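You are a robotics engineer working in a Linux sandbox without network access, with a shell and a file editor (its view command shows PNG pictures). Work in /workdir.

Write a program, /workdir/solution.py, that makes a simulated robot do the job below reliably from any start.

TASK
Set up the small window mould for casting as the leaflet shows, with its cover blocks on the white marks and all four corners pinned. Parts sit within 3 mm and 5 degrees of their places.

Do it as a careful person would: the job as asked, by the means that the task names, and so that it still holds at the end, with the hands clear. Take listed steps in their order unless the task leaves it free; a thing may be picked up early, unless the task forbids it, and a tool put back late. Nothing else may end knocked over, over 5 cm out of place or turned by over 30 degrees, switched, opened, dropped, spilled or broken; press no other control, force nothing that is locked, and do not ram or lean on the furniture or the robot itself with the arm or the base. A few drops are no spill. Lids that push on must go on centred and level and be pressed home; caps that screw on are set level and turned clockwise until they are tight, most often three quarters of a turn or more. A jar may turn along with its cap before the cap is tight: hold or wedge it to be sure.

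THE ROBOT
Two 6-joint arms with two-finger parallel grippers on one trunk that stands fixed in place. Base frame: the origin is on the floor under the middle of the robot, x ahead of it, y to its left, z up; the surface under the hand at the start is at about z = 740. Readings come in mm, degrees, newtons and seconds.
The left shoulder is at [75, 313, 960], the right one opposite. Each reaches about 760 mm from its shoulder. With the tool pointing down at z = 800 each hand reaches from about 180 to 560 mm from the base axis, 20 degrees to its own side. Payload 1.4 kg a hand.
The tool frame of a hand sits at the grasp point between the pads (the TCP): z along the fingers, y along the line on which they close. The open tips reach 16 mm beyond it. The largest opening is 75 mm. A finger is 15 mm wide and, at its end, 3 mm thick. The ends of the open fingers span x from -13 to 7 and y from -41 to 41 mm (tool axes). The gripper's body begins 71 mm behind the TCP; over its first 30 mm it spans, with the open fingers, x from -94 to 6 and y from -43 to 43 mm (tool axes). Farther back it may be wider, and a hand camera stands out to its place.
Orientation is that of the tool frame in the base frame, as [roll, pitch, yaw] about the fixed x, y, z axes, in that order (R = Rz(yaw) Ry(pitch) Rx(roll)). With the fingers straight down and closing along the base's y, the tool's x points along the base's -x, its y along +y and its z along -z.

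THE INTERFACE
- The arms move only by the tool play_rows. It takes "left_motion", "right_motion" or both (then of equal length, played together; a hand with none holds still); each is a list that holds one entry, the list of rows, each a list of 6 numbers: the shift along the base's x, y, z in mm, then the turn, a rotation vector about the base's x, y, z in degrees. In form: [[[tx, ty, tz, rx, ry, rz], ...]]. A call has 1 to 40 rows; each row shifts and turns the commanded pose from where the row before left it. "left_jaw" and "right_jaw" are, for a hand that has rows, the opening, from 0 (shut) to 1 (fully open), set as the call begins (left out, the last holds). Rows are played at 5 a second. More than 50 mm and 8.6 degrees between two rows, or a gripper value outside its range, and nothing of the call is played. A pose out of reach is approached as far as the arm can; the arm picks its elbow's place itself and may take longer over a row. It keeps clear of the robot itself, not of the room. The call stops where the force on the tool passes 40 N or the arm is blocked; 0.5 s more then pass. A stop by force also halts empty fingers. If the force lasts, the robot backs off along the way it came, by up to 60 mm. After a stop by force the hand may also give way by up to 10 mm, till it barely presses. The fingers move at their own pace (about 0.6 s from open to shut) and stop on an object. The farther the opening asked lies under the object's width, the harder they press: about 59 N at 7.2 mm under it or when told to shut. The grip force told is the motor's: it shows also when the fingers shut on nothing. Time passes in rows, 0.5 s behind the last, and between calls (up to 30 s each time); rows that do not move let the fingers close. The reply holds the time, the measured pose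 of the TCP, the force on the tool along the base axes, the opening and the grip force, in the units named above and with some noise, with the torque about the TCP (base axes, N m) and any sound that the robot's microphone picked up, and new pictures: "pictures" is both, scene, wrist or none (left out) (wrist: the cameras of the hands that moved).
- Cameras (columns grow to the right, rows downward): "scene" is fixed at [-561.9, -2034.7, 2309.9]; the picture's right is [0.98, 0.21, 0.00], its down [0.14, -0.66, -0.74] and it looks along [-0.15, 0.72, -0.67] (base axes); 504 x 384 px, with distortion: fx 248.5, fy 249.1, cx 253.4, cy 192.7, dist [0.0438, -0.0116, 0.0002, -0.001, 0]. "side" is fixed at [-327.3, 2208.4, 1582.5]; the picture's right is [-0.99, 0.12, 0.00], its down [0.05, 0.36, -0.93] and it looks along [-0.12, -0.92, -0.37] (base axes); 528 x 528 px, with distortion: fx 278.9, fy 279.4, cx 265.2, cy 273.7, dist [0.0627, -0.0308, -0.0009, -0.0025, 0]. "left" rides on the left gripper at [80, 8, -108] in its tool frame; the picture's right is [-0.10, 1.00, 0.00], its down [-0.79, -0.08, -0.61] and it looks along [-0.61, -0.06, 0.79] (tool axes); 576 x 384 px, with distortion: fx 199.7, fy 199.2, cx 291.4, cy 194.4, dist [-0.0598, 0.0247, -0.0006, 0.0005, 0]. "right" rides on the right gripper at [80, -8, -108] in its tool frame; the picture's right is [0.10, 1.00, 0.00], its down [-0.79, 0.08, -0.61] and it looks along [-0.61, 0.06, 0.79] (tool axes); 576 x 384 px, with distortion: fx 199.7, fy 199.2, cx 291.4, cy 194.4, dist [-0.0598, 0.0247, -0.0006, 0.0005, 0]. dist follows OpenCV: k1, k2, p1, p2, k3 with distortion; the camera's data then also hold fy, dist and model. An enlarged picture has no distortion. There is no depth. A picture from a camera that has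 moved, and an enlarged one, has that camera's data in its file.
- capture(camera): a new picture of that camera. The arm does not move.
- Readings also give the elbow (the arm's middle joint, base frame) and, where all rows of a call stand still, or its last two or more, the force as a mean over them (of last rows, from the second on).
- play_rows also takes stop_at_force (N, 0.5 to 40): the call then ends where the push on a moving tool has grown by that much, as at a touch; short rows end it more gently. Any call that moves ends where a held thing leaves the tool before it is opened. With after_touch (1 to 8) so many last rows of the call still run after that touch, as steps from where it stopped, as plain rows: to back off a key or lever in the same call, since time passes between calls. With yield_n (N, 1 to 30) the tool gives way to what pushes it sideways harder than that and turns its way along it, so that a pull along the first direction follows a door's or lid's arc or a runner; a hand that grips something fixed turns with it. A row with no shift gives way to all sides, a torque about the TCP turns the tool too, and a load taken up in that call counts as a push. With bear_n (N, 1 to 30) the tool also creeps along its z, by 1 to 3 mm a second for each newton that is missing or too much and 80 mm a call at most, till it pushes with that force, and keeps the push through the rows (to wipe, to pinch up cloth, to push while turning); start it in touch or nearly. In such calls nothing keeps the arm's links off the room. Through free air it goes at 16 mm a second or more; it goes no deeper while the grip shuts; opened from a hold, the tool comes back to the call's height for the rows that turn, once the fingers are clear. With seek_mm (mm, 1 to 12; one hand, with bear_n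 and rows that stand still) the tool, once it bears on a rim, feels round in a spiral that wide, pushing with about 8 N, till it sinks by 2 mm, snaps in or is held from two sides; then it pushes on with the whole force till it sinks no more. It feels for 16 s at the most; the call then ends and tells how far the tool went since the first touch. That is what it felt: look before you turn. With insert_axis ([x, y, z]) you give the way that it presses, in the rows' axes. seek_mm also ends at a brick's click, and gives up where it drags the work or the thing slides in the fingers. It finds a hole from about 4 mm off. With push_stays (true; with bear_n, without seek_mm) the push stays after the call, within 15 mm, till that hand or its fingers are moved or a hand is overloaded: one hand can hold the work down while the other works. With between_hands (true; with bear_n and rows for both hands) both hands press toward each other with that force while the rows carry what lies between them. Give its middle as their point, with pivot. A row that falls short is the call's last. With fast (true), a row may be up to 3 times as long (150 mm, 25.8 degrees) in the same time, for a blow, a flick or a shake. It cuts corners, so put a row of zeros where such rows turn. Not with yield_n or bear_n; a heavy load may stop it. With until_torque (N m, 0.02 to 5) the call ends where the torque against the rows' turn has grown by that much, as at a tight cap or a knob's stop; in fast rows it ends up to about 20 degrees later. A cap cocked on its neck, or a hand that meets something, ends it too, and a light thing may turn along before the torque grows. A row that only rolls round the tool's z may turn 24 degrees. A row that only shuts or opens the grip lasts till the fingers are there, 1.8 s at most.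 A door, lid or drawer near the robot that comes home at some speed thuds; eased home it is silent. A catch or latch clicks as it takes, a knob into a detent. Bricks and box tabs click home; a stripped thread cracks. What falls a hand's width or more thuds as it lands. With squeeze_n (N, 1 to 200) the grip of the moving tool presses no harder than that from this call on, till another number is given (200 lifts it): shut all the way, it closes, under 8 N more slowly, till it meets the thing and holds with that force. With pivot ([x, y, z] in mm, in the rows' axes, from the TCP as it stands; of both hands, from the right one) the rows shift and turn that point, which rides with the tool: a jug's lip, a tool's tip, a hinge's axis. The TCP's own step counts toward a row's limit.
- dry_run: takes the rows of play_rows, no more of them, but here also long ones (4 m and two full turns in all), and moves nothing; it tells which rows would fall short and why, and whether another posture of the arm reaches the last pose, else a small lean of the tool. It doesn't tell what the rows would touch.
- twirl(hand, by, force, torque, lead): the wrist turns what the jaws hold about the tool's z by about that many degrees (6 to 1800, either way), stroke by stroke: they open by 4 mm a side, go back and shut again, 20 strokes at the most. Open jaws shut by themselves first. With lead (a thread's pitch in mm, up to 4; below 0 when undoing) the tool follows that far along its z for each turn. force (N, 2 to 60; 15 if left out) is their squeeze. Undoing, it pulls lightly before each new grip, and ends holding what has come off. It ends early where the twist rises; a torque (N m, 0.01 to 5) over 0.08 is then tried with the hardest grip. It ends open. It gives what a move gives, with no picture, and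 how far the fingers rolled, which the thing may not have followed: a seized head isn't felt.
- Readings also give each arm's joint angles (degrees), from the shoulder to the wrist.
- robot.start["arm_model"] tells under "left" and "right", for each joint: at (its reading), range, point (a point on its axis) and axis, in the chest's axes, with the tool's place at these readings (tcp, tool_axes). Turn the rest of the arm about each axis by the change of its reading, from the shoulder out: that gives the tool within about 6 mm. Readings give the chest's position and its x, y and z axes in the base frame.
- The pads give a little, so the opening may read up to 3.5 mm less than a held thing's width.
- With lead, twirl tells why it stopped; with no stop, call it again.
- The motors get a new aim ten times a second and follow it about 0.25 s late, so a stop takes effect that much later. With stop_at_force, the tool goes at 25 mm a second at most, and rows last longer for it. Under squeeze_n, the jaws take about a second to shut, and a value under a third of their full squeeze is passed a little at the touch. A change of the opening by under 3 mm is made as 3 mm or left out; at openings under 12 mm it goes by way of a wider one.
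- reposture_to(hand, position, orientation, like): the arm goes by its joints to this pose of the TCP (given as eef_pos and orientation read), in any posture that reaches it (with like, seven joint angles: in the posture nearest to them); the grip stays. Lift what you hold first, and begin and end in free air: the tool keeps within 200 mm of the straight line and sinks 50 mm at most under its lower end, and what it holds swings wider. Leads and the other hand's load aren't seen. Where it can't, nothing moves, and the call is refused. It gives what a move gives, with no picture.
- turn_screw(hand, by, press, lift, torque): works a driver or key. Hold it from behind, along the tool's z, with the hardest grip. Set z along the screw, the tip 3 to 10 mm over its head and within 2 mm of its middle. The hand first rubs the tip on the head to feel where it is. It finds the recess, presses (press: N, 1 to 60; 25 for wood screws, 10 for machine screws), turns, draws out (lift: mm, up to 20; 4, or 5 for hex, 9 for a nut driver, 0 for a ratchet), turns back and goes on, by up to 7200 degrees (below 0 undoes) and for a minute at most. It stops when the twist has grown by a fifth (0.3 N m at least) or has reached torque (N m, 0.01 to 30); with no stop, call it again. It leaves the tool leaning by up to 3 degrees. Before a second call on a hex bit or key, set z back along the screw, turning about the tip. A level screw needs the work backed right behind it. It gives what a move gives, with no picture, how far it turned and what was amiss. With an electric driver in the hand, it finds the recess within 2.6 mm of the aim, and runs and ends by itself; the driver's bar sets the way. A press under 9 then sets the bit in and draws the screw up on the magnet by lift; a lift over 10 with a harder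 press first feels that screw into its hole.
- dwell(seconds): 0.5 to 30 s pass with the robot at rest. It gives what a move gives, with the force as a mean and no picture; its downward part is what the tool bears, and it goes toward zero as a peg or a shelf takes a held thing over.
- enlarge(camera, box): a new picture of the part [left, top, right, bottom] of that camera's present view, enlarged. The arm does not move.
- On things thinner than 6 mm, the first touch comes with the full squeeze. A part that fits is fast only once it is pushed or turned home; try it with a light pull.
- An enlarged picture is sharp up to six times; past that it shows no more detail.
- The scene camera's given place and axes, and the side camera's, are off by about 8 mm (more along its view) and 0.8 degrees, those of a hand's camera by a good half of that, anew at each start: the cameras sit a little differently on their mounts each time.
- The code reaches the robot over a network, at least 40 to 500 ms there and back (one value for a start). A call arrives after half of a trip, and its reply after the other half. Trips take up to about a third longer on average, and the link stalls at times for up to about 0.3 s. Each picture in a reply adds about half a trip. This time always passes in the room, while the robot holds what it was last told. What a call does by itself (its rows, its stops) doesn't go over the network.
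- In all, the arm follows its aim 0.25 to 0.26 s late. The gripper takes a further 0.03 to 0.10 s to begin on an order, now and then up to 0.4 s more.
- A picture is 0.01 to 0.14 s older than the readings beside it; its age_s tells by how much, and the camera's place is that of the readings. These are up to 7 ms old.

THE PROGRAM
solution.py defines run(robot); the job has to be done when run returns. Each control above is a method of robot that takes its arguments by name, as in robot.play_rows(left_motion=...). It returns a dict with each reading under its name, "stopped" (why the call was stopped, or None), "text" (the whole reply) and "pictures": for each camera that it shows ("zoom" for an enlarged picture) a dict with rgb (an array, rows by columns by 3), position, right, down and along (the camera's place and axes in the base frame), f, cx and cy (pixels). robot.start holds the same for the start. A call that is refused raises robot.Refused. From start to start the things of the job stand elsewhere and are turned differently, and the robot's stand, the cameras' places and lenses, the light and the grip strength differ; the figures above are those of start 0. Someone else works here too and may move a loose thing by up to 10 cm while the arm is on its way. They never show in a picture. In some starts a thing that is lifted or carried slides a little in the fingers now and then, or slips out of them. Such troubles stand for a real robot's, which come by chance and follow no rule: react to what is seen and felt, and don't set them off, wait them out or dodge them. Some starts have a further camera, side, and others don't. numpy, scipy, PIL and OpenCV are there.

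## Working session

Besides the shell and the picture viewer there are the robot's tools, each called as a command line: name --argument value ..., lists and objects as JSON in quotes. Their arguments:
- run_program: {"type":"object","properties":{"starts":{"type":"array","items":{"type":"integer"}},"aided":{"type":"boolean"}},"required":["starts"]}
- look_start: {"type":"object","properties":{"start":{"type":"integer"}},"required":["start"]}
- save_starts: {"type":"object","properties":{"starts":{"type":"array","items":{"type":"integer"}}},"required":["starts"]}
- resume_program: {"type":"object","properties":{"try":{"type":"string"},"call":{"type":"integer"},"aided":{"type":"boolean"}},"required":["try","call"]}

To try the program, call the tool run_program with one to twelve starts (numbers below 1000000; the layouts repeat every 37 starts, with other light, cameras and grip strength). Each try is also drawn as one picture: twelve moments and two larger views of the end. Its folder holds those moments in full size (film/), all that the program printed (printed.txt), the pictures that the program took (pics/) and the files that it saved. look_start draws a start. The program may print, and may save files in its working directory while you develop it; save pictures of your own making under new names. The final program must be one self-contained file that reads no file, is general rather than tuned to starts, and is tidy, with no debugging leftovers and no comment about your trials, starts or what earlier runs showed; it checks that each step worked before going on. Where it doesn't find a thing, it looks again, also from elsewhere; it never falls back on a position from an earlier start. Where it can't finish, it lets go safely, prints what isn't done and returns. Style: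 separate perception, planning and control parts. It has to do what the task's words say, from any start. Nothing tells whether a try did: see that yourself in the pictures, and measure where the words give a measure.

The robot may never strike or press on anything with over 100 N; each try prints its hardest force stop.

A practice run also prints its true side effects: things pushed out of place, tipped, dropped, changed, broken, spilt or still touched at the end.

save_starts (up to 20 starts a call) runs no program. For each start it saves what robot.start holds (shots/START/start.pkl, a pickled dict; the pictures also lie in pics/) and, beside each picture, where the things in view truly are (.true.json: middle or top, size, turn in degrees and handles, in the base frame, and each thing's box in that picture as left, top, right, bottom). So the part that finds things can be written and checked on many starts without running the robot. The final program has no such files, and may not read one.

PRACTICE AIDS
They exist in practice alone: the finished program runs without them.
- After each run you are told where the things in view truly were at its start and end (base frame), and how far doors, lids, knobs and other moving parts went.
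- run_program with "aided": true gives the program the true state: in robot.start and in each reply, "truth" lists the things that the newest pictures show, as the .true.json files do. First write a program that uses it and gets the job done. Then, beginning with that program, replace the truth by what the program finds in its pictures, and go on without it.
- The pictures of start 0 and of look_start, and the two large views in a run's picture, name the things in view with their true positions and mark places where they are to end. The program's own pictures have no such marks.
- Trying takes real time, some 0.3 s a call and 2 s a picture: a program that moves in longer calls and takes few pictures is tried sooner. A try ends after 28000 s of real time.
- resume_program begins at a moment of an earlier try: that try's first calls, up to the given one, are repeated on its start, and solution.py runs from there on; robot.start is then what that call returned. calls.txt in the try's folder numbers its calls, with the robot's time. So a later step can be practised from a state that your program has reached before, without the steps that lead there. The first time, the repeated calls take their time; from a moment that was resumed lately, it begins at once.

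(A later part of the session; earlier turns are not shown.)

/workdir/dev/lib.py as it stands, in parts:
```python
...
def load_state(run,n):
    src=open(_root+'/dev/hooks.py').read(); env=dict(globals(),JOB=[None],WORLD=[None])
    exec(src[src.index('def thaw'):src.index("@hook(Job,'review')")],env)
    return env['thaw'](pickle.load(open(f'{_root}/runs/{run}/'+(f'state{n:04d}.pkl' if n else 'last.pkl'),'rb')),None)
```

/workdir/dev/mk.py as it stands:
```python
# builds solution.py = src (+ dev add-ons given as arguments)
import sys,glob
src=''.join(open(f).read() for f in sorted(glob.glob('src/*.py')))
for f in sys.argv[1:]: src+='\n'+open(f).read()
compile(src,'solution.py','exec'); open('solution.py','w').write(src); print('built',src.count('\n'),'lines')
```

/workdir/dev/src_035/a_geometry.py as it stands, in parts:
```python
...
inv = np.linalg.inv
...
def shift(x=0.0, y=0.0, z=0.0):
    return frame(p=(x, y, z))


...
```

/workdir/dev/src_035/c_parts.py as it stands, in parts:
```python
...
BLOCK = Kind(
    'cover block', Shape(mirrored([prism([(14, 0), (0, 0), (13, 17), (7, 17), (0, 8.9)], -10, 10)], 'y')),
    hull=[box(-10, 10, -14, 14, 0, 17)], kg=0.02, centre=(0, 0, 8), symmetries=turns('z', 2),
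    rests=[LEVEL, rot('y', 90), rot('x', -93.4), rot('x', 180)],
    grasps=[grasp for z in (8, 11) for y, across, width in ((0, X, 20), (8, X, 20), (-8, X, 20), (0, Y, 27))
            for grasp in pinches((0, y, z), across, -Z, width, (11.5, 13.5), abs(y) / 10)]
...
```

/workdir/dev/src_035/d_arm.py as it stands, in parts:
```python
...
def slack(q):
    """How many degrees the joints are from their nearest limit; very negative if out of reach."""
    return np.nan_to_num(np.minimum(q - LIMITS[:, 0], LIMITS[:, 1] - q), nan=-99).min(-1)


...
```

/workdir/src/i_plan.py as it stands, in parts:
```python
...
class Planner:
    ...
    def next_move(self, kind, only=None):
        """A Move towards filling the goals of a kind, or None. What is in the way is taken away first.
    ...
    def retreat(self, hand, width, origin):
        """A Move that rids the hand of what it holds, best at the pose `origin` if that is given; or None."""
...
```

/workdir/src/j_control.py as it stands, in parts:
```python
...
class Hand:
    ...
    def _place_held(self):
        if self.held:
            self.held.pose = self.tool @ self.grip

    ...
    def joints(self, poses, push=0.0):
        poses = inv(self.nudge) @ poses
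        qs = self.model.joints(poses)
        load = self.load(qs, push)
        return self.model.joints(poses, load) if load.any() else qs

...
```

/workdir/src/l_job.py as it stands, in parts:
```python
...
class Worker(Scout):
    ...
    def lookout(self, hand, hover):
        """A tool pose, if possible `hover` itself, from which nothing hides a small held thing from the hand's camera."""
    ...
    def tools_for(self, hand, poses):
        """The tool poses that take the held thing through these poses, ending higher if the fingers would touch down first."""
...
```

```bash
cd /workdir; cat src/c_parts.py; cat dev/s.py
```

```text
def mirrored(solids, axes='xy'):
    flips = itertools.product(*[(1, -1) if axis in axes else (1,) for axis in 'xyz'])
    return [solid * flip for flip in flips for solid in solids]


def turns(axis, count):
    return [frame(rot(axis, 360 * i / count)) for i in range(count)]


Grasp = collections.namedtuple('Grasp', 'tool width rough cost')
Grasp.__doc__ = """The tool's pose in a thing's frame and the thing's width there. A rough grasp may turn the thing in the jaws."""
JAW_PLAY = 9.0
LEVEL = np.eye(3)


def pinches(point, across, down, width, depths, cost=0.0, leans=range(-54, 55, 6), rough=False):
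    """Grasps that close along `across` on a point, which lies `depth` from the TCP towards the fingertips.

    A shallower hold costs more.
    """
    upright = np.c_[np.cross(across, down), across, down]
    return [Grasp(frame(upright @ rot('y', lean), point) @ shift(0.5, 0, -depth), width, rough, cost + depth / 10)
            for lean, depth in itertools.product(leans, depths)]


class Kind:
    """What is known beforehand about one kind of thing.

    rests are its poses on a level surface at z = 0, the usual one first; after a fall it may be in one of `lies`.
    stored is its pose in its holder. painted is the part of its shape that has its colour and on which it rests.
    goals are its places in the mould; from `entry` above them it first meets the mould, and `press` N seat it.
    colour is (hue, hue's half width, least and most saturation) against the bench's wood, see Shot.tint.
    """

    def __init__(self, name, shape, hull=None, kg=0.0, centre=(0, 0, 0), symmetries=(IDENTITY,), rests=(LEVEL,), falls=(),
                 stored=(), grasps=(), goals=(), entry=0.0, press=0.0, squeeze=200, colour=None, painted=None):
        self.name, self.shape, self.kg, self.centre, self.colour = name, shape, kg, np.array(centre, float), colour
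        self.boxes = np.array([(solid.min(0), solid.max(0)) for solid in hull or shape.solids])
        self.symmetries, self.stored, self.painted = np.array(symmetries), list(stored), painted or shape
        self.lies = [frame(R, (0, 0, -(self.painted.corners @ R[2]).min())) for R in (*rests, *falls)]
        self.rests = self.lies[:len(rests)]
        self.middle = (self.painted.corners.min(0) + self.painted.corners.max(0)) / 2
        self.grasps, self.goals, self.entry, self.press, self.squeeze = list(grasps), list(goals), entry, press, squeeze
        self.radius = norm(shape.corners - self.centre, axis=1).max()
        self.small = self.radius < 50
        self.axes = np.eye(3) if len(symmetries) < 24 else np.eye(3)[[np.ptp(shape.corners, axis=0).argmax()]]
        self.outline = shape.points[np.unique((shape.points / max(self.radius / 12, 4)).round(), axis=0, return_index=True)[1]]


class Thing:
    """A thing in the room; `goal` is the place in the mould that it is in, `bound_for` one that it is on its way to."""

    def __init__(self, kind, pose):
        self.kind, self.pose, self.goal, self.bound_for = kind, pose, None, None

    @property
    def centre(self):
        return carry(self.pose, self.kind.centre)

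    @property
    def features(self):
        """Groups of points that tell best where the thing is: all of a small one, else its two ends."""
        points = self.kind.outline
        ends = [points] if self.kind.small else [points[side * points[:, 0] > points[:, 0].max() - 32] for side in (1, -1)]
        return [carry(self.pose, group) for group in ends]

    def misfit(self, pose):
        """By how many mm and degrees the thing is off a pose."""
        kind = self.kind
        cosines = ((kind.axes @ (pose @ kind.symmetries)[:, :3, :3].transpose(0, 2, 1)) * (kind.axes @ self.pose[:3, :3].T)).sum(2)
        off = carry(inv(pose), self.centre) - kind.centre
        return norm(off * (1, 0.5 if kind.shape.endless else 1, 0.6)), np.degrees(np.arccos(min(cosines.min(1).max(), 1)))


def mould_kind():
    """The pallet with its core. Its frame, on the plate's top with x away from the robot, is the world frame."""
    plate, ends = box(-149.8, 149.8, -184.8, 184.8, -4.6, 0), mirrored([box(-72.5, 72.5, 107.1, 110, 0, 31.9)], 'y')
    notches = (-66, -22, 22, 66)
    lefts = [[(-110, 19.3), (-110, 31.9)]] + [[(y + 6.5, 19.3), (y + 6.5, 28.9), (y + 8.5, 31.9)] for y in notches]
    rights = [[(y - 6.5, 19.3), (y - 6.5, 28.9), (y - 8.5, 31.9)] for y in notches] + [[(110, 19.3), (110, 31.9)]]
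    sides = [box(69.5, 72.5, -110, 110, 0, 19.3)] + [prism(a + b, 69.5, 72.5) for a, b in zip(lefts, rights)]
    post = np.vstack([box(59, 69, 96.5, 106.5, 0, 36), box(59, 65, 96.5, 102.5, 44, 44)[::2]])
    studs = mirrored([post, lathe(127.5, 110, [(0, 3.5), (11, 3.5), (16, 1.4)])])
    marks = [(x, y, 0.1) + np.array([(1, 1, 0), (1, -1, 0), (-1, -1, 0), (-1, 1, 0)]) * (16.1, 13.1, 0) for x, y in MARKS]
    return Kind('mould', Shape([plate] + ends + mirrored(sides, 'x') + studs, marks, spacing=1.5),
                hull=[plate] + ends + mirrored([box(69.5, 72.5, -110, 110, 0, 31.9)], 'x') + studs)


def round_bar(length, radius):
    return Shape([lathe(0, 0, [(-length / 2, radius), (length / 2, radius)])[:, [2, 0, 1]]], swell=0.3, endless=True)


X, Y, Z = np.eye(3)
TABLE, PLATE = -5.0, np.array([150, 185])
MARKS = np.array([(92.5, 100), (92.5, -100), (-92.5, -100), (-92.5, 100)])
MOULD = mould_kind()
TOPPLED = [rot('x', roll) for roll in (90, -90, 30, 60, -45)]

BLOCK = Kind(
    'cover block', Shape(mirrored([prism([(14, 0), (0, 0), (13, 17), (7, 17), (0, 8.9)], -10, 10)], 'y')),
    hull=[box(-10, 10, -14, 14, 0, 17)], kg=0.02, centre=(0, 0, 8), symmetries=turns('z', 2),
    rests=[LEVEL, rot('y', 90), rot('x', -93.4), rot('x', 180)],
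    grasps=[grasp for z in (8, 11) for y, across, width in ((0, X, 20), (8, X, 20), (-8, X, 20), (0, Y, 27))
            for grasp in pinches((0, y, z), across, -Z, width, (11.5, 13.5), abs(y) / 10)]
    + [grasp for y in (12, -12) for grasp in pinches((0, y, 12.5), X, -Z, 20, (13.5,), 1.6)]
    + [grasp for across, width in ((X, 20), (Y, 27))
       for grasp in pinches((0, 0, 8.5), across, Z, width, (12.5,), 0.5, range(-120, 121, 6))],
    goals=[flat(x, y, 0, 90) for x, y in MARKS], squeeze=20, colour=(139, 28, 0.035, 0.2))
ROD = Kind(
    'ribbed rod', round_bar(270, 2.8), kg=0.06, symmetries=[a @ b for a in turns('z', 2) for b in turns('x', 24)],
    stored=[shift(z=19)], grasps=pinches((0, 0, 0), Y, -Z, 6, (9, 12, 14)),
    goals=[flat(x, 0, 13.5, 90) for x in (92.5, -92.5)], entry=6.5, colour=(-25, 16, 0.08, 0.5))
BAR = Kind(
    'grille bar', round_bar(200, 6), kg=0.178, symmetries=ROD.symmetries,
    stored=[shift(z=22)], grasps=pinches((0, 0, 0), Y, -Z, 12, (8, 12, 14)),
    goals=[flat(0, y, 25.4) for y in (66, 22, -22, -66)], entry=12.5, colour=(130, 22, 0.055, 0.3))
FRAME = Kind(
    'core frame', Shape(mirrored([box(-110, 110, 69.5, 72.5, 0, 18)], 'y') + mirrored([box(107, 110, -72.5, 72.5, 0, 18)], 'x')
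                        + [box(-7.5, 7.5, -72.5, 72.5, 2.5, 18)]),
    kg=0.43, centre=(0, 0, 10.5), symmetries=turns('z', 2),
    grasps=[grasp for y in (0, 22, -22, 44, -44) for grasp in pinches((0, y, 14.5), X, -Z, 15, (5, 9, 12), abs(y) / 20)]
    + [grasp for x in (-22, 22) for grasp in pinches((x, 71, 11), Y, -Z, 3, (7,), 3, rough=True)],
    goals=[flat(0, 0, 31.9, 90)], entry=12.5, press=2, colour=(-86, 15, 0.11, 9))
BY_THE_FOOT = [grasp for across in (Z, -Z) for grasp in pinches((0, 16, 1.5), across, -Y, 3, (7, 11), 1, rough=True)]
LONG_WALL = Kind(
    'long wall', Shape([box(-176, 176, 0, 3, 0, 50), box(-176, 176, 0, 25, 0, 3)] + mirrored([box(151.3, 176, 0, 27, 47, 50)], 'x'),
                       bores=[(1, 110, 15, 0, 3, 4.4), (1, -110, 15, 0, 3, 4.4), (2, 164, 15, 47, 50, 4.7), (3, -164, 15, 47, 50, 4.7)]),
    kg=0.6, centre=(0, 5.7, 19), falls=TOPPLED,
    grasps=[grasp for across in (Y, -Y) for grasp in pinches((0, 1.5, 41), across, -Z, 3, (2, 8, 12))] + BY_THE_FOOT,
    goals=[flat(112.5, 0, 0, -90), flat(-112.5, 0, 0, 90)], entry=16, press=2, colour=(125, 15, 0.16, 9))
SHORT_WALL = Kind(
    'short wall', Shape([box(-139.5, 139.5, 0, 26, 50, 53), box(-112, 112, 0, 3, 0, 50), box(-111, 111, 0, 26, 0, 3)],
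                        bores=[(0, 127.5, 14, 50, 53, 4.6), (0, -127.5, 14, 50, 53, 4.6)]),
    kg=0.5, centre=(0, 7.8, 28), falls=TOPPLED,
    grasps=[grasp for across in (Y, -Y) for grasp in pinches((0, 13, 51.5), across, -Z, 26, (2, 6, 10))] + BY_THE_FOOT,
    goals=[flat(0, 150, 0, 0), flat(0, -150, 0, 180)], entry=50, press=2, colour=(-161, 18, 0.08, 9))
PIN_HEAD = lathe(0, 0, [(29.5, 8.85), (45.7, 8.85)])
PIN_LEANS = (8, 24, 36, 40, 44, 48, 52, 56, 62, 70, 80, 90, 100, 110, 118, 124, 130, 135, 140)
PIN = Kind(
    'corner pin', Shape([PIN_HEAD, lathe(0, 0, [(0, 1.45), (8, 4), (29.5, 4)])], swell=0.3),
    kg=0.03, centre=(0, 0, 33), symmetries=turns('z', 24),
    rests=[rot('y', 90), rot('y', 180)], falls=[LEVEL], stored=[shift(z=4.5)],
    grasps=pinches((0, 0, 39.5), Y, -Z, 18, (12, 14.7), leans=[sign * lean for sign in (1, -1) for lean in PIN_LEANS])
    + [grasp for across in (Z, -Z) for grasp in pinches((0, 0, 22.85), across, X, 46, (11,), 3, rough=True)],
    goals=[flat(x, y, 23.5) for x in (127.5, -127.5) for y in (164, -164)], entry=29.5, press=7, squeeze=40,
    colour=(0, 11, 0.16, 9), painted=Shape([PIN_HEAD]))
STEPS = (BLOCK, ROD, BAR, FRAME, LONG_WALL, SHORT_WALL, PIN)

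RACK = Kind('bar rest', Shape(mirrored([box(62, 78, -110, 110, 0, 16)], 'x')),
            hull=mirrored([box(62, 78, -110, 110, 0, 23)], 'x') + [box(-62, 62, -84, 84, 0, 6)],
            centre=(0, 0, 8), symmetries=turns('z', 2), colour=(-56, 15, 0.06, 0.45))
PIN_BLOCK = Kind('pin block', Shape([box(-42, 42, -42, 42, 0, 34)]), centre=(0, 0, 17), symmetries=turns('z', 4),
                 colour=(-60, 18, 0.06, 0.5))
TRUNK = Kind('trunk', Shape([box(-160, 160, -435, 435, 797, 858)], spacing=3),
             hull=[box(-160, 160, -435, 435, 797, 858), box(-70, 20, -50, 50, 858, 1500)]
             + mirrored([box(22, 98, 262, 338, 858, 915), box(10, 110, 250, 350, 915, 1000)], 'y'))
BENCH_BACK = Kind('back of the bench', Shape([box(388, 700, -175, 700, TABLE, 270), box(335, 700, -620, -280, TABLE, 46)], spacing=50))
# compact summary of logs: python dev/s.py RUN [starts...]   (K=kind filter)
import sys,glob,re,os
run=sys.argv[1]; K=os.environ.get('K','')
for d in sorted(glob.glob(f'runs/{run}_start*'),key=lambda d:int(d.split('start')[1])):
    if sys.argv[2:] and d.split('start')[1] not in sys.argv[2:]: continue
    out=[]; cur=None; err=''
    for l in open(d+'/log.txt'):
        l=l.rstrip(); c=lambda s:re.sub(r'\s+',' ',s).replace('[ ','[').replace(' ]',']').replace('. ',' ').replace('.]',']').replace('.,',',')
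        if l.startswith('MOVE'):
            m=re.match(r'MOVE (\d+) (\w+) (\w+) (\w)\w+ risk(\S+) (\[.*?\]) lean(\d+) -> (\[.*?\]) lean(\d+) (\w+).*askew(\d)',l)
            out.append(f"{m[1]} {m[3] if m[3]!='wall' else m[2]} {m[4]}{m[5]}{'*'*int(m[11])} {c(m[6])}{m[7]}>{c(m[8])}{m[9]}{'' if m[10]=='goal' else ' '+m[10]}")
        elif l.startswith('      measure'): err=c(l[l.find(' err'):]).split(' yaw')[0] if ' err' in l else ''
        elif l.startswith('  lower'):
            if 'False' in l: out[-1]+=' F'+c(l.split('False ')[1]).rsplit(' ',3)[0]+']'
        elif l.startswith('  CHECK') and not out[-1][0].isdigit(): out.append('  '+c(l))
        elif l.startswith('  CHECK'): out[-1]+=' ok' if float(c(l).split('[')[-1].split()[0])<2 and float(c(l).split()[-1][:-1])<3 else ' OFF'+c(l.split('off ')[1])+err
        elif l.startswith('  stock'):
            if 'SHORT' in l or out: out.append('  '+c(l)[:90])
        elif l.startswith(('    ','STATE','  picked')): pass
        elif l.startswith(('wall {','STOP','RECOVER')): pass
        else: out.append('  '+c(l)[:200])
    if K: out=[o for o in out if o.startswith(' ') or any(k in o.split()[1] for k in K.split(','))]
    if os.environ.get('B'): out=[o for o in out if not(o.endswith(' ok') and ' F[' not in o)]
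    print('==',d.split('_')[1]); print('\n'.join(out))
```

```bash
cd /workdir; export OMP_NUM_THREADS=1; cat > dev/q2.py <<'E'
from lib import *
import time
J=load_state('035_start3',75)
t=time.time(); m=J.planner.next_move(BLOCK); print(m.hand.side,m.risk,m.start[:3,3],m.end[:3,3],time.time()-t)
hand,thing=m.hand,m.thing
hand.held,hand.grip=thing,inv(m.grasp.tool); hand.opening=19
for g in BLOCK.goals:
  for s in BLOCK.symmetries:
    hover=shift(z=12)@g@s@inv(hand.grip)
    if slack(hand.joints(hover))>2:
        hand.q=hand.joints(hover); hand._place_held()
        L=J.lookout(hand,hover); print(g[:2,3],L is hover,(L-hover)[:3,3])
        try: print(J.tools_for(hand,np.array([shift(z=12)@g@s,g@s]))[:,:3,3])
        except Trouble as e: print(e)
t=time.time(); r=J.planner.retreat(hand,20,m.start); print(r.risk,r.end[:3,3],r.entry,time.time()-t)
t=time.time(); r=J.planner.retreat(hand,20,None); print(r.risk,r.end[:3,3],r.entry,time.time()-t)
E
PYTHONPATH=dev python dev/q2.py; python dev/mk.py dev/hooks.py
```

```text
built 2630 linesTraceback (most recent call last):
  File "/workdir/dev/q2.py", line 1, in <module>
    from lib import *
  File "/workdir/dev/lib.py", line 3, in <module>
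    for _f in sorted(glob.glob(_root+'/src/*.py')): exec(compile(open(_f).read(),_f,'exec'))
                                                    ~~~~^^^^^^^^^^^^^^^^^^^^^^^^^^^^^^^^^^^^
  File "/workdir/src/a_geometry.py", line 11, in <module>
    import cv2
ModuleNotFoundError: No module named 'cv2'
```

```bash
cd /workdir; echo $PYTHONPATH; which python; export OMP_NUM_THREADS=1; python dev/q2.py
```

```text
/bin/python
right 7.19819184089623 [ -25.05 -507.73   -5.  ] [ 92.5 100.    0. ] 3.0317771434783936
[ 92.5 100. ] False [-20.09   0.    61.82]
[[ 92.16 100.    33.63]
 [ 92.16 100.    21.63]]
[  92.5 -100. ] False [ 0.  0. 40.]
[[  92.16 -100.     33.63]
 [  92.16 -100.     21.63]]
[ -92.5 -100. ] True [0. 0. 0.]
[[ -92.84 -100.     33.63]
 [ -92.84 -100.     21.63]]
[-92.5 100. ] True [0. 0. 0.]
[[-92.84 100.    33.63]
 [-92.84 100.    21.63]]
-0.44301382453140203 [ -25.05 -507.73   -5.  ] 6.0 7.906276702880859
0.7500068565198403 [-101.94  141.62    0.  ] 0.0 6.770959138870239
```

```bash
cd /workdir; for d in runs/035_* runs/033_* runs/032_*; do echo $d $(stat -c '%y' $(ls $d/state*.pkl | head -1) | cut -c12-19) $(stat -c '%y' $d/data.pkl| cut -c12-19) $(tail -2 $d/log.txt | tr '\n' ' '); done; for d in runs/023_*; do echo $d $(stat -c '%y' $d/data.pkl| cut -c12-19); done; free -m; df -h /workdir | tail -1
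```

```text
runs/035_start15 07:37:27 08:07:52 calls 999 t 3419.3 cpu 693 placed 18 wall {'reposture_to': 1, 'nreposture_to': 3, 'play_rows': 1076, 'nplay_rows': 676, 'play_rowsP': 157, 'nplay_rowsP': 186, 'enlarge': 58, 'nenlarge': 134}
runs/035_start3 07:38:04 07:44:48 calls 275 t 997.5 cpu 188 placed 1 wall {'reposture_to': 10, 'nreposture_to': 14, 'play_rows': 344, 'nplay_rows': 193, 'play_rowsP': 54, 'nplay_rowsP': 55, 'enlarge': 7, 'nenlarge': 13}
runs/035_start5 07:38:03 07:47:10 calls 343 t 1275.2 cpu 341 placed 3 wall {'reposture_to': 1, 'nreposture_to': 2, 'play_rows': 296, 'nplay_rows': 213, 'play_rowsP': 85, 'nplay_rowsP': 106, 'enlarge': 10, 'nenlarge': 22}
runs/035_start9 07:37:56 08:18:27 calls 1194 t 4138.1 cpu 809 placed 19 wall {'reposture_to': 1, 'nreposture_to': 3, 'play_rows': 1571, 'nplay_rows': 841, 'play_rowsP': 170, 'nplay_rowsP': 196, 'enlarge': 68, 'nenlarge': 154}
runs/033_start12 06:15:03 06:37:47 calls 958 t 2956.7 cpu 234 placed 19 wall {'reposture_to': 1, 'nreposture_to': 2, 'play_rows': 1073, 'nplay_rows': 639, 'play_rowsP': 161, 'nplay_rowsP': 185, 'enlarge': 57, 'nenlarge': 132}
runs/033_start3 06:15:07 06:37:10 calls 886 t 3002.6 cpu 255 placed 16 wall {'reposture_to': 1, 'nreposture_to': 4, 'play_rows': 1014, 'nplay_rows': 591, 'play_rowsP': 161, 'nplay_rowsP': 176, 'enlarge': 57, 'nenlarge': 115}
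runs/033_start5 06:15:02 06:22:22 calls 399 t 1408.9 cpu 119 placed 3 wall {'reposture_to': 1, 'nreposture_to': 2, 'play_rows': 386, 'nplay_rows': 275, 'play_rowsP': 81, 'nplay_rowsP': 94, 'enlarge': 12, 'nenlarge': 28}
runs/033_start9 06:15:05 06:24:43 calls 533 t 1561.7 cpu 127 placed 9 wall {'reposture_to': 1, 'nreposture_to': 2, 'play_rows': 494, 'nplay_rows': 359, 'play_rowsP': 92, 'nplay_rowsP': 105, 'enlarge': 26, 'nenlarge': 67}
runs/032_start0 04:54:49 05:30:02 calls 1135 t 3874.4 cpu 801 placed 7 wall {'reposture_to': 1, 'nreposture_to': 3, 'play_rows': 1297, 'nplay_rows': 777, 'play_rowsP': 189, 'nplay_rowsP': 227, 'enlarge': 51, 'nenlarge': 128}
runs/032_start4 04:54:49 05:11:28 calls 350 t 1531.9 cpu 783 placed 2 wall {'reposture_to': 1, 'nreposture_to': 4, 'play_rows': 316, 'nplay_rows': 184, 'play_rowsP': 93, 'nplay_rowsP': 126, 'enlarge': 13, 'nenlarge': 36}
runs/032_start6 04:54:55 05:25:43 calls 773 t 3463.5 cpu 987 placed 7 wall {'reposture_to': 1, 'nreposture_to': 2, 'play_rows': 885, 'nplay_rows': 498, 'play_rowsP': 163, 'nplay_rowsP': 189, 'enlarge': 45, 'nenlarge': 84}
runs/032_start9 04:54:54 05:09:04 calls 482 t 1691.0 cpu 476 placed 6 wall {'reposture_to': 0, 'nreposture_to': 2, 'play_rows': 512, 'nplay_rows': 329, 'play_rowsP': 73, 'nplay_rowsP': 93, 'enlarge': 23, 'nenlarge': 58}
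runs/023_start1 02:01:46
runs/023_start10 02:03:13
runs/023_start11 02:03:20
runs/023_start12 02:03:16
runs/023_start2 02:02:59
runs/023_start3 02:03:13
runs/023_start4 02:03:24
runs/023_start5 02:03:10
runs/023_start6 02:03:07
runs/023_start7 02:03:12
runs/023_start8 02:02:46
runs/023_start9 02:03:21
               total        used        free      shared  buff/cache   available
Mem:            3984         318        3319          13         575        3666
Swap:              0           0           0
/dev/vda        252G  4.8G   77G   6% /
```

```bash
cd /workdir; cat dev/layouts.py | head -40; cat dev/p1.py; ls shots | wc -l
```

```text
import pickle,json,glob,numpy as np,cv2
W=380;H=300
def px(x,y): return (int(W/2-y*0.25),int(H-20-x*0.25))
tiles=[]
for s in range(37):
    seen={}
    for f in glob.glob(f'shots/{s}/pics/*.true.json'):
        for t in json.load(open(f))['things']:
            seen[(t['name'],tuple(t['centre']))]=t
    im=np.full((H,W,3),255,np.uint8)
    for sy in (300,-300):
        for r in (490,620,720): cv2.circle(im,px(60,sy),int(r*.25),(210,210,210),1)
    out=[]
    for t in seen.values():
        c=t['centre'];a=np.radians(t['yaw']);sx,sy,sz=t['size']
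        col={'long':(255,0,0),'short mould':(0,150,0),'core':(0,200,255),'corner':(0,0,255),'cover':(90,90,90),'ribbed':(0,60,140),'short grille':(150,150,150)}
        col=[v for k,v in col.items() if t['name'].startswith(k)][0]
        u=np.array([np.cos(a),np.sin(a)]);v=np.array([-u[1],u[0]])
        P=[px(*(np.array(c[:2])+i*u*sx/2+j*v*sy/2)) for i,j in((1,1),(1,-1),(-1,-1),(-1,1))]
        cv2.fillPoly(im,[np.array(P)],col)
        sh=np.array([60,-300 if c[1]<0 else 300]); r=np.hypot(*(np.array(c[:2])-sh))
        if t['name'] in('cover block','corner pin','core frame') : out.append(f"{t['name'][:6]} {r:.0f}"+(f" t{t['tilt']}" if t['name']=='corner pin' or t['tilt'] else ''))
        if 'wall' in t['name']: out.append(f"{t['name'][:1]}{t['yaw']:.0f}"+(f" t{t['tilt']}" if t['tilt'] else ''))
    print(s,len(seen),sorted(out))
    cv2.putText(im,str(s),(5,20),0,.6,(0,0,0));cv2.rectangle(im,(0,0),(W-1,H-1),(0,0,0))
    tiles.append(im)
tiles+=[tiles[0]*0]*3
cv2.imwrite('pics/lay.png',np.vstack([np.hstack(tiles[k*5:k*5+5]) for k in range(8)]))
import sys; sys.path.insert(0,'dev')
from lib import *
class FakeHand:
    STIFFNESS=Hand.STIFFNESS; held=None; q=PARKED
    def __init__(s,m): s.model=m; s.side=m.side
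def fake(things,hands):
    J=Scout.__new__(Scout); J.phantoms=[]; J.things,J.hands,J.rng,J.floor,J.is_bare=things,hands,np.random.default_rng(0),TABLE,lambda f:np.ones(f.shape[:2]); return J
def simulate(things,hands,steps=None):
    J=fake(things,hands); P=Planner(J); out=[]
    for k in STEPS:
        if str(STEPS.index(k)) not in (steps or os.environ.get('K','0123456')):
            for t,g in zip(J.all_of(k),k.goals): t.pose=g; t.goal=g
            continue
        line=k.name.split()[0][:5]+':'; t0=time.time()
        for _ in range(14):
            loose=[t for t in J.all_of(k) if t.goal is None]
            if not J.open_goals(k) or not loose: break
            m=P.next_move(k)
            if m is None:
                line+=' FAIL['+' '.join('%.0f,%.0f:%.1f'%(*t.centre[:2],Transport(J,t,[],0).awkwardness) for t in loose)+']'
                for t,g in zip(loose,J.open_goals(k)): t.pose=g; t.goal=g
                break
            lean=lambda T:180-lean_of(T@m.grasp.tool)
            line+=f' {m.hand.side[0]}{m.risk:.1f}({lean(m.start):.0f},{lean(m.end):.0f})'+('HANDOVER' if m.onward else '*' if m.grasp.rough else '')+('' if m.thing.kind is k else m.thing.kind.name)+('' if m.goal is not None else '>%.0f,%.0f'%tuple(m.end[:2,3]))
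            m=m.onward or m
            m.thing.pose=m.end; m.thing.goal=m.goal
        out.append(line+(f' {time.time()-t0:.0f}s' if time.time()-t0>5 else ''))
    return out
def scene(s):
    D=pickle.load(open(RUNS[s]+'/data.pkl','rb'))
    return [Thing(KINDS[n],P) for n,P in pickle.load(open(f'dev/found{s}.pkl','rb'))],[FakeHand(m) for m in models_of(D).values()]
if __name__=='__main__':
  for s in map(int,sys.argv[1:]): print(s,' | '.join(simulate(*scene(s))),flush=True)
37
```

```bash
cd /workdir; cat src/d_arm.py
```

```text
# ============================================================================ the arm's model

LINKS = (((60, -300, 960), 2), ((20, 0, 0), 1), ((0, 0, 264), 1), ((-60, 0, 245), 1), ((0, 0, 74), 0), ((0, 0, 0), 1))
FLANGE = frame(rot('x', -90), (44, 166.3, 0))
LIMITS = np.array([(-145, 170), (-85, 115), (25, 172), (-86, 86), (4, 176), (-116, 116)], float)
LINK_MASSES = ((1, 1.47, (0, 0, 132)), (2, 1.0, (-55, 0, 122)), (3, 0.47, (-20, 0, 55)), (4, 0.4, (0, 0, 0)),
               (5, 0.9, (4, 76, 0)))
MIRROR = np.outer([1, -1, 1, 1], [1, -1, 1, 1])
SIDES = ('left', 'right')
PARKED = np.array([-55, 5, 105, 70, 90, 0.0])


def link_frames(q):
    """The frames of the right arm's six links for joint angles q (any leading dimensions)."""
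    cos, sin = np.cos(np.radians(q)), np.sin(np.radians(q))
    T, frames = np.eye(4), []
    for j, (place, axis) in enumerate(LINKS):
        A = np.empty(q.shape[:-1] + (4, 4))
        A[...] = frame(p=place)
        a, b = (axis + 1) % 3, (axis + 2) % 3
        A[..., a, a], A[..., b, b], A[..., b, a], A[..., a, b] = cos[..., j], cos[..., j], sin[..., j], -sin[..., j]
        T = T @ A
        frames.append(T)
    return frames


def sided(side, T):
    """The left arm is the mirror image of the right one."""
    return T * MIRROR if side == 'left' else T


def forward(side, q):
    return sided(side, link_frames(q)[-1] @ FLANGE)


def backward(side, T):
    """Joint angles, elbow up, for tool poses; NaN where the arm is too short."""
    T = sided(side, T)
    wrist = T[..., :3, 3] - 44 * T[..., :3, 0] - 166.3 * T[..., :3, 2] - LINKS[0][0]
    q1 = np.arctan2(wrist[..., 1], wrist[..., 0])
    (xx, xy, xz), (zx, zy, zz) = ((np.cos(q1) * v[..., 0] + np.sin(q1) * v[..., 1],
                                   np.cos(q1) * v[..., 1] - np.sin(q1) * v[..., 0], v[..., 2])
                                  for v in (T[..., 0], T[..., 2]))
    q5 = np.arccos(np.clip(zy, -1, 1))
    pitch = np.arctan2(zx, zz) % (2 * np.pi)
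    q6 = np.arctan2(np.sin(q5) * xy - np.cos(q5) * (np.sin(pitch) * xx + np.cos(pitch) * xz),
                    np.cos(pitch) * xx - np.sin(pitch) * xz)
    out = np.hypot(wrist[..., 0], wrist[..., 1]) - 20 - 74 * np.sin(pitch)
    up = wrist[..., 2] - 74 * np.cos(pitch)
    upper, fore = 264, np.hypot(60, 245)
    bend = (out ** 2 + up ** 2 - upper ** 2 - fore ** 2) / (2 * upper * fore)
    bend = np.where(np.abs(bend) < 1, np.arccos(np.clip(bend, -1, 1)), np.nan)
    q2 = np.arctan2(out, up) - np.arctan2(fore * np.sin(bend), upper + fore * np.cos(bend))
    q3 = bend + np.arctan2(60, 245)
    return np.degrees(np.stack([q1, q2, q3, pitch - q2 - q3, q5, q6], -1))


def slack(q):
    """How many degrees the joints are from their nearest limit; very negative if out of reach."""
    return np.nan_to_num(np.minimum(q - LIMITS[:, 0], LIMITS[:, 1] - q), nan=-99).min(-1)


def gravity_torques(q, masses):
    """N m on each joint from masses given as (link, kg, place on that link)."""
    frames = link_frames(q)
    torques, moment, carried = np.zeros(q.shape), 0.0, 0.0
    for j in range(5, 0, -1):
        for _, mass, place in (entry for entry in masses if entry[0] == j):
            moment, carried = moment + mass * (frames[j][..., :2, :3] @ place + frames[j][..., :2, 3]), carried + mass
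        arm, axis = moment - carried * frames[j][..., :2, 3], frames[j][..., :2, LINKS[j][1]]
        torques[..., j] = 0.00981 * (axis[..., 1] * arm[..., 0] - axis[..., 0] * arm[..., 1])
    return torques


class ArmModel:
    """Where an arm's tool and camera truly are in the mould's frame, learnt from pictures of the mould.

    The unknowns: the shoulder's place, each joint's zero, flex under torque and gain, the camera's seat.
    """

    MEAN = np.r_[0, 0, -2.5, 0, -0.85, 0, 0, 0.8, 0, 0, 0, 0, 0, 0.03, 0.03, 0.38, 0.5, 0.3, -0.1, 0.1, 0, 0, -0.1, 0, np.zeros(6)]
    SPREAD = np.r_[30, 30, 5, 0.4, 0.5, 5, 0.3, 0.6, 1.0, 2.8, 2.2, 4.5, 0.01, 0.06, 0.1, 0.3, 0.5, 0.5,
                   0.15, 0.35, 0.25, 0.35, 0.3, 0.12, 3.5, 3.5, 5.5, 0.35, 0.4, 0.45]
    PLAY = np.array([0.08, 0.05, 0.05, 0.1, 0.15, 0.15])
    MID_ANGLES, MID_TORQUES = np.array([0, 40, 80, 50, 90, 0]), np.array([0, 9, 6, 0.3, 0, 0])

    def __init__(self, side, camera_seat):
        self.side, self.nominal_seat = side, camera_seat
        self.shoulder = sided(side, frame(p=LINKS[0][0]))
        self.robot_place = np.eye(4)
        self.x, self.cov = self.MEAN.copy(), np.diag(self.SPREAD ** 2)
        self.sightings = []

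    def _stand(self, place):
        return self.robot_place @ self.shoulder @ twist(place) @ inv(self.shoulder)

    def _strains(self, q, load):
        """What each joint's zero, flex and gain are multiplied by."""
        torques = gravity_torques(q, LINK_MASSES) + load - self.MID_TORQUES
        return np.stack([np.ones(q.shape), torques, (q - self.MID_ANGLES) / 50], -2)

    def _bend(self, q, load):
        return (self._strains(q, load) * self.x[6:24].reshape(3, 6)).sum(-2)

    @property
    def stand(self):
        """The robot's base frame in the mould's frame."""
        return self._stand(self.x[:6])

    @property
    def shoulder_place(self):
        return carry(self.stand, self.shoulder[:3, 3])

    @property
    def seat(self):
        """The camera's pose in the tool's frame."""
        return self.nominal_seat @ twist(self.x[24:])

    def anchor(self):
        """A point in the middle of the workspace, where the readings err the least: as read, and in the world."""
        read = sided(self.side, frame(np.diag([-1.0, 1, -1]), (440, -300, 880)))
        return read[:3, 3], self.tool(backward(self.side, read))[:3, 3]

    def tool(self, q, load=0.0):
        return self.stand @ forward(self.side, q + self._bend(q, load))

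    def camera(self, q, load=0.0):
        return self.tool(q, load) @ self.seat

    def joints(self, T, load=0.0):
        """The joint readings at which the tool truly has pose T."""
        true = backward(self.side, inv(self.stand) @ T)
        return true - self._bend(true - self._bend(true, load), load)

    def _slopes(self, q, load):
        """How the camera moves, as a twist in its own frame, with each of the unknowns."""
        steps, stand, seat = 0.01 * np.eye(6), self.stand, self.seat
        bent = (q + self._bend(q, load))[..., None, :]
        arm = forward(self.side, bent)
        moves = inv(stand @ arm @ seat) @ np.concatenate([
            np.array([self._stand(self.x[:6] + d) for d in steps]) @ arm @ seat,
            stand @ forward(self.side, bent + steps) @ seat,
            stand @ arm @ np.array([self.nominal_seat @ twist(self.x[24:] + d) for d in steps])], -3)
        J = untwist(moves.reshape(-1, 4, 4)).reshape(q.shape[:-1] + (18, 6)).swapaxes(-1, -2) / 0.01
        by_joints = J[..., None, 6:12] * self._strains(q, load)[..., None, :, :]
        return np.concatenate([J[..., :6], by_joints.reshape(q.shape[:-1] + (6, 18)), J[..., 12:]], -1)

    def _play(self, slopes):
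        J = slopes[:, 6:12] * self.PLAY
        return J @ J.T + np.diag([0.2, 0.2, 0.2, 0.04, 0.04, 0.04]) ** 2

    def camera_spread(self, q):
        """Covariance of the camera's pose, as a twist in its own frame."""
        J = self._slopes(q, 0.0)
        return J @ self.cov @ J.T + self._play(J)

    def learn(self, q, load, camera, cov):
        """Takes in a camera pose that was measured against the mould."""
        root = inv(np.linalg.cholesky(cov + self._play(self._slopes(q, load))))
        self.sightings.append((q, load + np.zeros(6), camera, root))
        self.refit()

    def refit(self):
        qs, loads, cameras, roots = (np.array(column) for column in zip(*self.sightings))
        for _ in range(4 if len(qs) < 6 else 2):
            miss = (roots @ untwist(inv(self.camera(qs, loads)) @ cameras)[..., None])[..., 0]
            weight = np.ones(len(qs)) if len(qs) < 6 else 1 / np.sqrt(1 + np.minimum((miss ** 2).sum(1), 400) / 20)
            J = (weight[:, None, None] * (roots @ self._slopes(qs, loads))).reshape(-1, len(self.x))
            self.cov = inv(J.T @ J + np.diag(self.SPREAD ** -2))
            pull = (self.MEAN - self.x) / self.SPREAD ** 2
            self.x = self.x + self.cov @ (J.T @ (weight[:, None] * miss).ravel() + pull)
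```

```bash
cd /workdir; cat src/g_chart.py; sed -n '/^def measure/,$p' src/f_shots.py
```

```text
# ============================================================================ perception: finding things on the bench

BENCH = np.array([(x, y, TABLE) for x in range(-200, 401, 30) for y in range(-630, 631, 30)], float)
OFF_MOULD = (np.abs(BENCH[:, 0]) > 160) | (np.abs(BENCH[:, 1]) > 195)
MOULD_FEATURES = np.array([(x, y, 0.0) for x in (-110, 0, 110) for y in (-130, 0, 130)])


def view_worth(cameras, points, screens):
    """How well each camera shows each point: 1 if near, from above and clear of the hand.

    screens are (shape, pose, margin) of what else may be in the way.
    """
    rays = points - cameras[:, None, :3, 3]
    local, distance = rays @ cameras[:, :3, :3], norm(rays, axis=2)
    x, y = np.moveaxis(local[..., :2] / np.maximum(local[..., 2:], 1), 2, 0)
    shown = (np.abs(x) < 1.35) & (y > -0.92) & (y < np.minimum(-0.18 + 1.1 * np.abs(x), 0.33))
    for shape, pose, margin in screens:
        local = carry(inv(pose), points)
        for row, eye in zip(shown, carry(inv(pose), cameras[:, :3, 3])):
            row[row] = ~shape.hides(eye, local[row], margin)
    return shown * np.clip((560 - distance) / 200, 0, 1) * np.clip((-rays[..., 2] / distance - 0.45) / 0.3, 0, 1)


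def wood_tones(shot, things):
    """The tones of the bench's top in this shot, or None if it shows little of it."""
    cells = BENCH[OFF_MOULD][shot.shows(BENCH[OFF_MOULD], things)]
    if len(cells) < 60:
        return None
    u, v = shot.views[0].project(carry(inv(shot.camera), cells)).round().astype(int).T
    return np.median(shot.tones[v, u], axis=0)


def look_up(grid, low, cell, places):
    cells = np.clip((places - low) / cell, 0, np.array(grid.shape) - 1).astype(int)
    return grid[cells[..., 0], cells[..., 1]]


class Chart:
    """Part of the bench from above, as several shots show it. Rows run along x, columns along y."""

    CELL, COARSE = 2.5, 8

    def __init__(self, shots, trunk, low=(-240, -660), high=(440, 660)):
        self.shots, self.trunk, self.low, self.layers = shots, trunk, np.array(low, float), {}
        self.size = np.ceil((np.array(high) - low) / self.CELL / self.COARSE).astype(int)

    def bareness(self):
        """A function that tells which (x, y) places show the bench's bare wood."""
        return functools.partial(look_up, self.layer(None, TABLE) > 0.3, self.low, self.CELL)

    def layer(self, colour, z):
        """At each cell of this height, the share of the views in which it has the colour."""
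        if (colour, z) not in self.layers:
            grid = self.low + (np.indices(self.size).reshape(2, -1).T + 0.5) * self.CELL * self.COARSE
            points, size = np.c_[grid, np.full(len(grid), z)], tuple(self.size[::-1] * self.COARSE)
            total, weights = 0.0, 0.002
            for shot in self.shots:
                rays, view = points - shot.camera[:3, 3], shot.views[0]
                local, distance = rays @ shot.camera[:3, :3], norm(rays, axis=1)
                weight = np.clip((650 - distance) / 300, 0, 1) ** 2 * np.clip(-3 * rays[:, 2] / distance - 1, 0, 1)
                weight *= local[:, 2] > 0.42 * distance
                back = inv(self.trunk.pose)
                weight *= ~self.trunk.kind.shape.hides(carry(back, shot.camera[:3, 3]), carry(back, points), 12)
                if weight.any():
                    pixels = cv2.resize(view.project(local).reshape(*self.size, 2).astype(np.float32), size)
                    seen = cv2.remap(np.dstack([shot.tint(colour), shot.unmasked]), pixels, None, cv2.INTER_LINEAR)
                    weight = cv2.resize(weight.reshape(self.size).astype(np.float32), size) * seen[..., 1] ** 2
                    total, weights = total + weight * seen[..., 0], weights + weight
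            self.layers[colour, z] = (total / weights + np.zeros(size[::-1])).astype(np.float32)
        return self.layers[colour, z]

    def guesses(self, kind, rest, count):
        """The likeliest (score, pose) of a thing that rests so, from its colour inside its footprint and not around."""
        corners = carry(rest, kind.painted.corners)
        low, high = corners.min(0), corners.max(0)
        levels = [(low[2] + high[2]) / 2] if high[2] - low[2] < 21 else [low[2] + 1.5, high[2] - 1.5]
        pool = 1 if kind.small or len(levels) == 1 else 2
        middle, reach = (low + high) / 2 * (1, 1, 0), int((norm(high[:2] - low[:2]) / 2 + 15) / self.CELL / pool)
        flat_grid = (np.indices((2 * reach + 1,) * 2).reshape(2, -1).T - reach) * self.CELL * pool + middle[:2]
        stencils = []
        for z in levels:
            distance = kind.painted.distance(carry(inv(rest), np.c_[flat_grid, np.full(len(flat_grid), z)]))
            inside, around = distance < 1.2 * pool - 0.4, (distance > 4) & (distance < 10)
            stencil = (inside / inside.sum() - 0.7 * around / around.sum()).reshape(2 * reach + 1, -1)
            layer = cv2.resize(self.layer(kind.colour, round(z, 1)), None, fx=1 / pool, fy=1 / pool, interpolation=cv2.INTER_AREA)
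            stencils.append((layer, stencil.astype(np.float32)))
        period = 360 if len(kind.symmetries) == 1 else 180
        yaws = np.linspace(0, period, max(int(period * reach / 100), 1) if kind.painted is kind.shape else 1, endpoint=False)
        best, best_yaw = np.zeros_like(stencils[0][0]), np.zeros_like(stencils[0][0])
        for yaw in yaws:
            turn = cv2.getRotationMatrix2D((reach, reach), yaw, 1)
            score = np.mean([cv2.filter2D(layer, -1, cv2.warpAffine(stencil, turn, stencil.shape), borderType=cv2.BORDER_CONSTANT)
                             for layer, stencil in stencils], axis=0)
            best_yaw[score > best], best = yaw, np.maximum(best, score)
        labels, number = ndimage.label((best == ndimage.maximum_filter(best, 7)) & (best > 0.15), np.ones((3, 3)))
        peaks = np.rint(ndimage.center_of_mass(best, labels, np.arange(number) + 1)).astype(int)
        peaks = sorted(peaks, key=lambda cell: -best[tuple(cell)])[:count]
        return [(best[tuple(cell)], flat(*self.low + (cell + 0.5) * self.CELL * pool, 0, best_yaw[tuple(cell)]) @ shift(*-middle) @ rest)
                for cell in peaks]


def distances_between(thing, other):
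    """How far the points along each thing's edges are from the other thing; negative if inside."""
    if norm(thing.centre - other.centre) > thing.kind.radius + other.kind.radius + 30:
        return np.array([30.0])
    return np.concatenate([b.kind.shape.distance(carry(inv(b.pose) @ a.pose, a.kind.outline)) for a, b in ((thing, other), (other, thing))])


def is_possible(thing, things, strict=True):
    """Whether the thing can be where it seems to be, beside the things that are known."""
    x, y, _ = thing.centre
    if not (-215 < x < 430 and abs(y) < 655):
        return False
    if is_standing_pin(thing):
        holders = [(t.centre, 45) for t in things if t.kind is PIN_BLOCK] + [(goal[:3, 3], 7) for goal in PIN.goals]
        if not any(norm((place - thing.centre)[:2]) < reach for place, reach in holders):
            return False
        things = [other for other in things if other.kind is PIN]
    for other in (other for other in things if other.kind is not TRUNK):
        apart = distances_between(thing, other)
        if other.kind is thing.kind and (norm(other.centre - thing.centre) < 9 or np.mean(apart < 2) > 0.35):
            return False
        if apart.min() < (-1.2 if strict and other.kind in (LONG_WALL, SHORT_WALL, ROD) else -3.5):
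            return False
    return True


def ground_map(things):
    """A function that tells the height of the highest known surface at (x, y) places."""
    low, cell, heights = np.array([-260, -700]), 2.0, np.full((380, 700), TABLE, np.float32)
    solids = [carry(t.pose, solid) for t in things if t.kind not in (TRUNK, BENCH_BACK) for solid in t.kind.shape.solids]
    for solid in sorted(solids, key=lambda solid: solid[:, 2].max()):
        outline = cv2.convexHull(((solid[:, :2] - low) / cell)[:, ::-1].astype(np.int32))
        cv2.fillConvexPoly(heights, outline, float(solid[:, 2].max()))
    return functools.partial(look_up, heights, low, cell)


def come_to_rest(thing, ground, leeway, slopes=(0,)):
    """Lays the thing on what is under it, at one of the slopes. Tells whether that was within `leeway` of its height."""
    points, centre = carry(thing.pose, thing.kind.painted.points[::3]), thing.centre
    heights, arms = ground(points[:, :2]), (points - centre)[:, :2]
    near = heights < points[:, 2].min() + leeway + np.max(slopes) * norm(arms, axis=1)
    tilts = np.array(list(itertools.product(slopes, slopes)))
    rises = (np.where(near, heights, TABLE) - points[:, 2] - tilts @ arms.T).max(1)
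    best = np.argmin(rises + 10 * norm(tilts, axis=1))
    about_y, about_x = np.degrees(np.arctan(tilts[best])) * (-1, 1)
    thing.pose = nudged(thing.pose, centre, (0, 0, rises[best], about_x, about_y, 0))
    return abs(rises[best]) < leeway


def best_shots(shots, thing, things, count=3):
    points = carry(thing.pose, thing.kind.outline[::3])
    worth = [shot.shows(points, things, thing).mean() / max(norm(thing.centre - shot.camera[:3, 3]), 200) ** 2
             if shot.shows(points).any() else 0 for shot in shots]
    return [shots[i] for i in np.argsort(worth)[::-1][:count] if worth[i] > 0.25 * max(worth)]


def laid_out(chart, kind, things):
    """Guessed (score, thing) of a kind, lying tidily on the bench or in its holder."""
    ground, guesses = ground_map(things), []
    holder_known = any(t.kind is (PIN_BLOCK if kind is PIN else RACK) for t in things)
    for rest in kind.stored if kind.shape.endless else kind.rests[:1] + kind.stored:
        for score, pose in chart.guesses(kind, shift(z=TABLE) @ rest, 40):
            held_up = rest is kind.rests[0] or not holder_known or come_to_rest(Thing(kind, pose), ground, 6)
            if held_up and (np.abs(carry(pose, kind.centre)[:2]) > PLATE).any():
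                guesses.append((score, Thing(kind, pose)))
    return guesses


def strewn(chart, kind, things):
    """Guessed (score, thing) of a kind, lying anyhow and on anything."""
    ground, guesses = ground_map(things), []
    slopes = (0,) if kind.small else np.linspace(-0.3, 0.3, 31)
    for rest in kind.lies[:1] if kind.small else kind.lies:
        alike = []
        for level in TABLE + np.arange(0, 61 if kind.small or kind.shape.endless else 41, 10):
            for score, pose in chart.guesses(kind, shift(z=level) @ rest, 12):
                thing = Thing(kind, pose)
                if come_to_rest(thing, ground, 8, slopes):
                    alike.append((score, thing))
        for score, thing in sorted(alike, key=lambda guess: -guess[0]):
            if not any(np.less(thing.misfit(other.pose), (9, 180 if kind.small else 8)).all() for _, other in guesses):
                guesses.append((score, thing))
    return guesses


def loose_spread(thing):
    """The covariance of a pose that has been guessed for a thing lying anyhow."""
    return spread_of((2.5, 2.5, 2.5, 4, 4, 10) if thing.kind.small else (5, 5, 3, 6, 2, 1.5), rot('z', yaw_of(thing.pose)))


def find_things(chart, kind, things, count, fallen=False, phantoms=()):
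    """Up to `count` further things of a kind: guessed from the chart, confirmed by their edges.

    Guesses count less near phantoms, things that turned out not to be there.
    """
    guesses = [(score - 0.3 * sum(t.kind is kind and norm(t.centre - thing.centre) < 0.15 * kind.radius + 10 for t in phantoms), thing)
               for score, thing in (strewn if fallen else laid_out)(chart, kind, things) if score > 0.25]
    fixtures, found = [t for t in things if t.kind in (MOULD, BENCH_BACK, PIN_BLOCK, kind)], []
    least = (0.9 if kind.small else 0.7) - 0.1 * fallen
    possible = ((score, thing) for score, thing in sorted(guesses, key=lambda guess: -guess[0])
                if is_possible(thing, fixtures + [sure for merit, sure in found if merit > least + 0.35], not fallen))
    for score, thing in itertools.islice(possible, count + 4 + 2 * fallen):
        shots = best_shots(chart.shots, thing, things)
        if shots:
            cov = loose_spread(thing) if fallen else spread_of((2.5, 2.5, 0, 0, 0, 10) if kind.small else (5, 5, 0, 0, 0, 1))
            fit, _ = best_fit(shots, thing, things, cov, tumbled_poses(thing) if fallen else rival_poses(thing))
            if fit.count > 25 and fit.support > 0.35:
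                found.append((fit.support + 0.5 * score, thing))
                thing.dev = (fit.support, score)
    accepted = []
    for merit, thing in sorted(found, key=lambda entry: -entry[0]):
        if merit > least and is_possible(thing, things + accepted, not fallen):
            accepted.append(thing)
    return accepted[:count]
def measure(shot, thing, things, cov, starts=None):
    """Corrects the thing's pose, whose covariance is cov, and the camera's by the edges of one shot.

    What the picture shows of their relative pose is shared out by how uncertain each is.
    Returns the Fit and the thing's new covariance.
    """
    A = adjoint(shift(*-thing.centre) @ shot.camera)
    both = cov + A @ shot.cov @ A.T
    fit, start = best_fit([shot], thing, things, both, starts or [thing.pose])
    seen, centre, gain = thing.pose, carry(start, thing.kind.centre), cov @ inv(both)
    thing.pose = nudged(start, centre, gain @ np.r_[thing.centre - centre, step(start, seen)[3:]])
    shot.camera = thing.pose @ inv(seen) @ shot.camera
    cov = cov - gain @ cov + gain @ inv(inv(both) + fit.information) @ gain.T
    ends = np.array(list(bar_ends(shot, thing, things) if thing.kind.shape.endless else ()))
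    if len(ends):
        slide, weight = np.average(ends[:, 0], weights=1 / ends[:, 1], returned=True)
        along = np.r_[thing.pose[:3, 0], 0, 0, 0]
        gain = cov @ along / (along @ both @ along + 1 / weight + (np.var(ends[:, 0]) if len(ends) == 2 else 1.5))
        thing.pose, cov = thing.pose @ shift(gain @ along * slide), cov - np.outer(gain, along @ cov)
    return fit, cov
```

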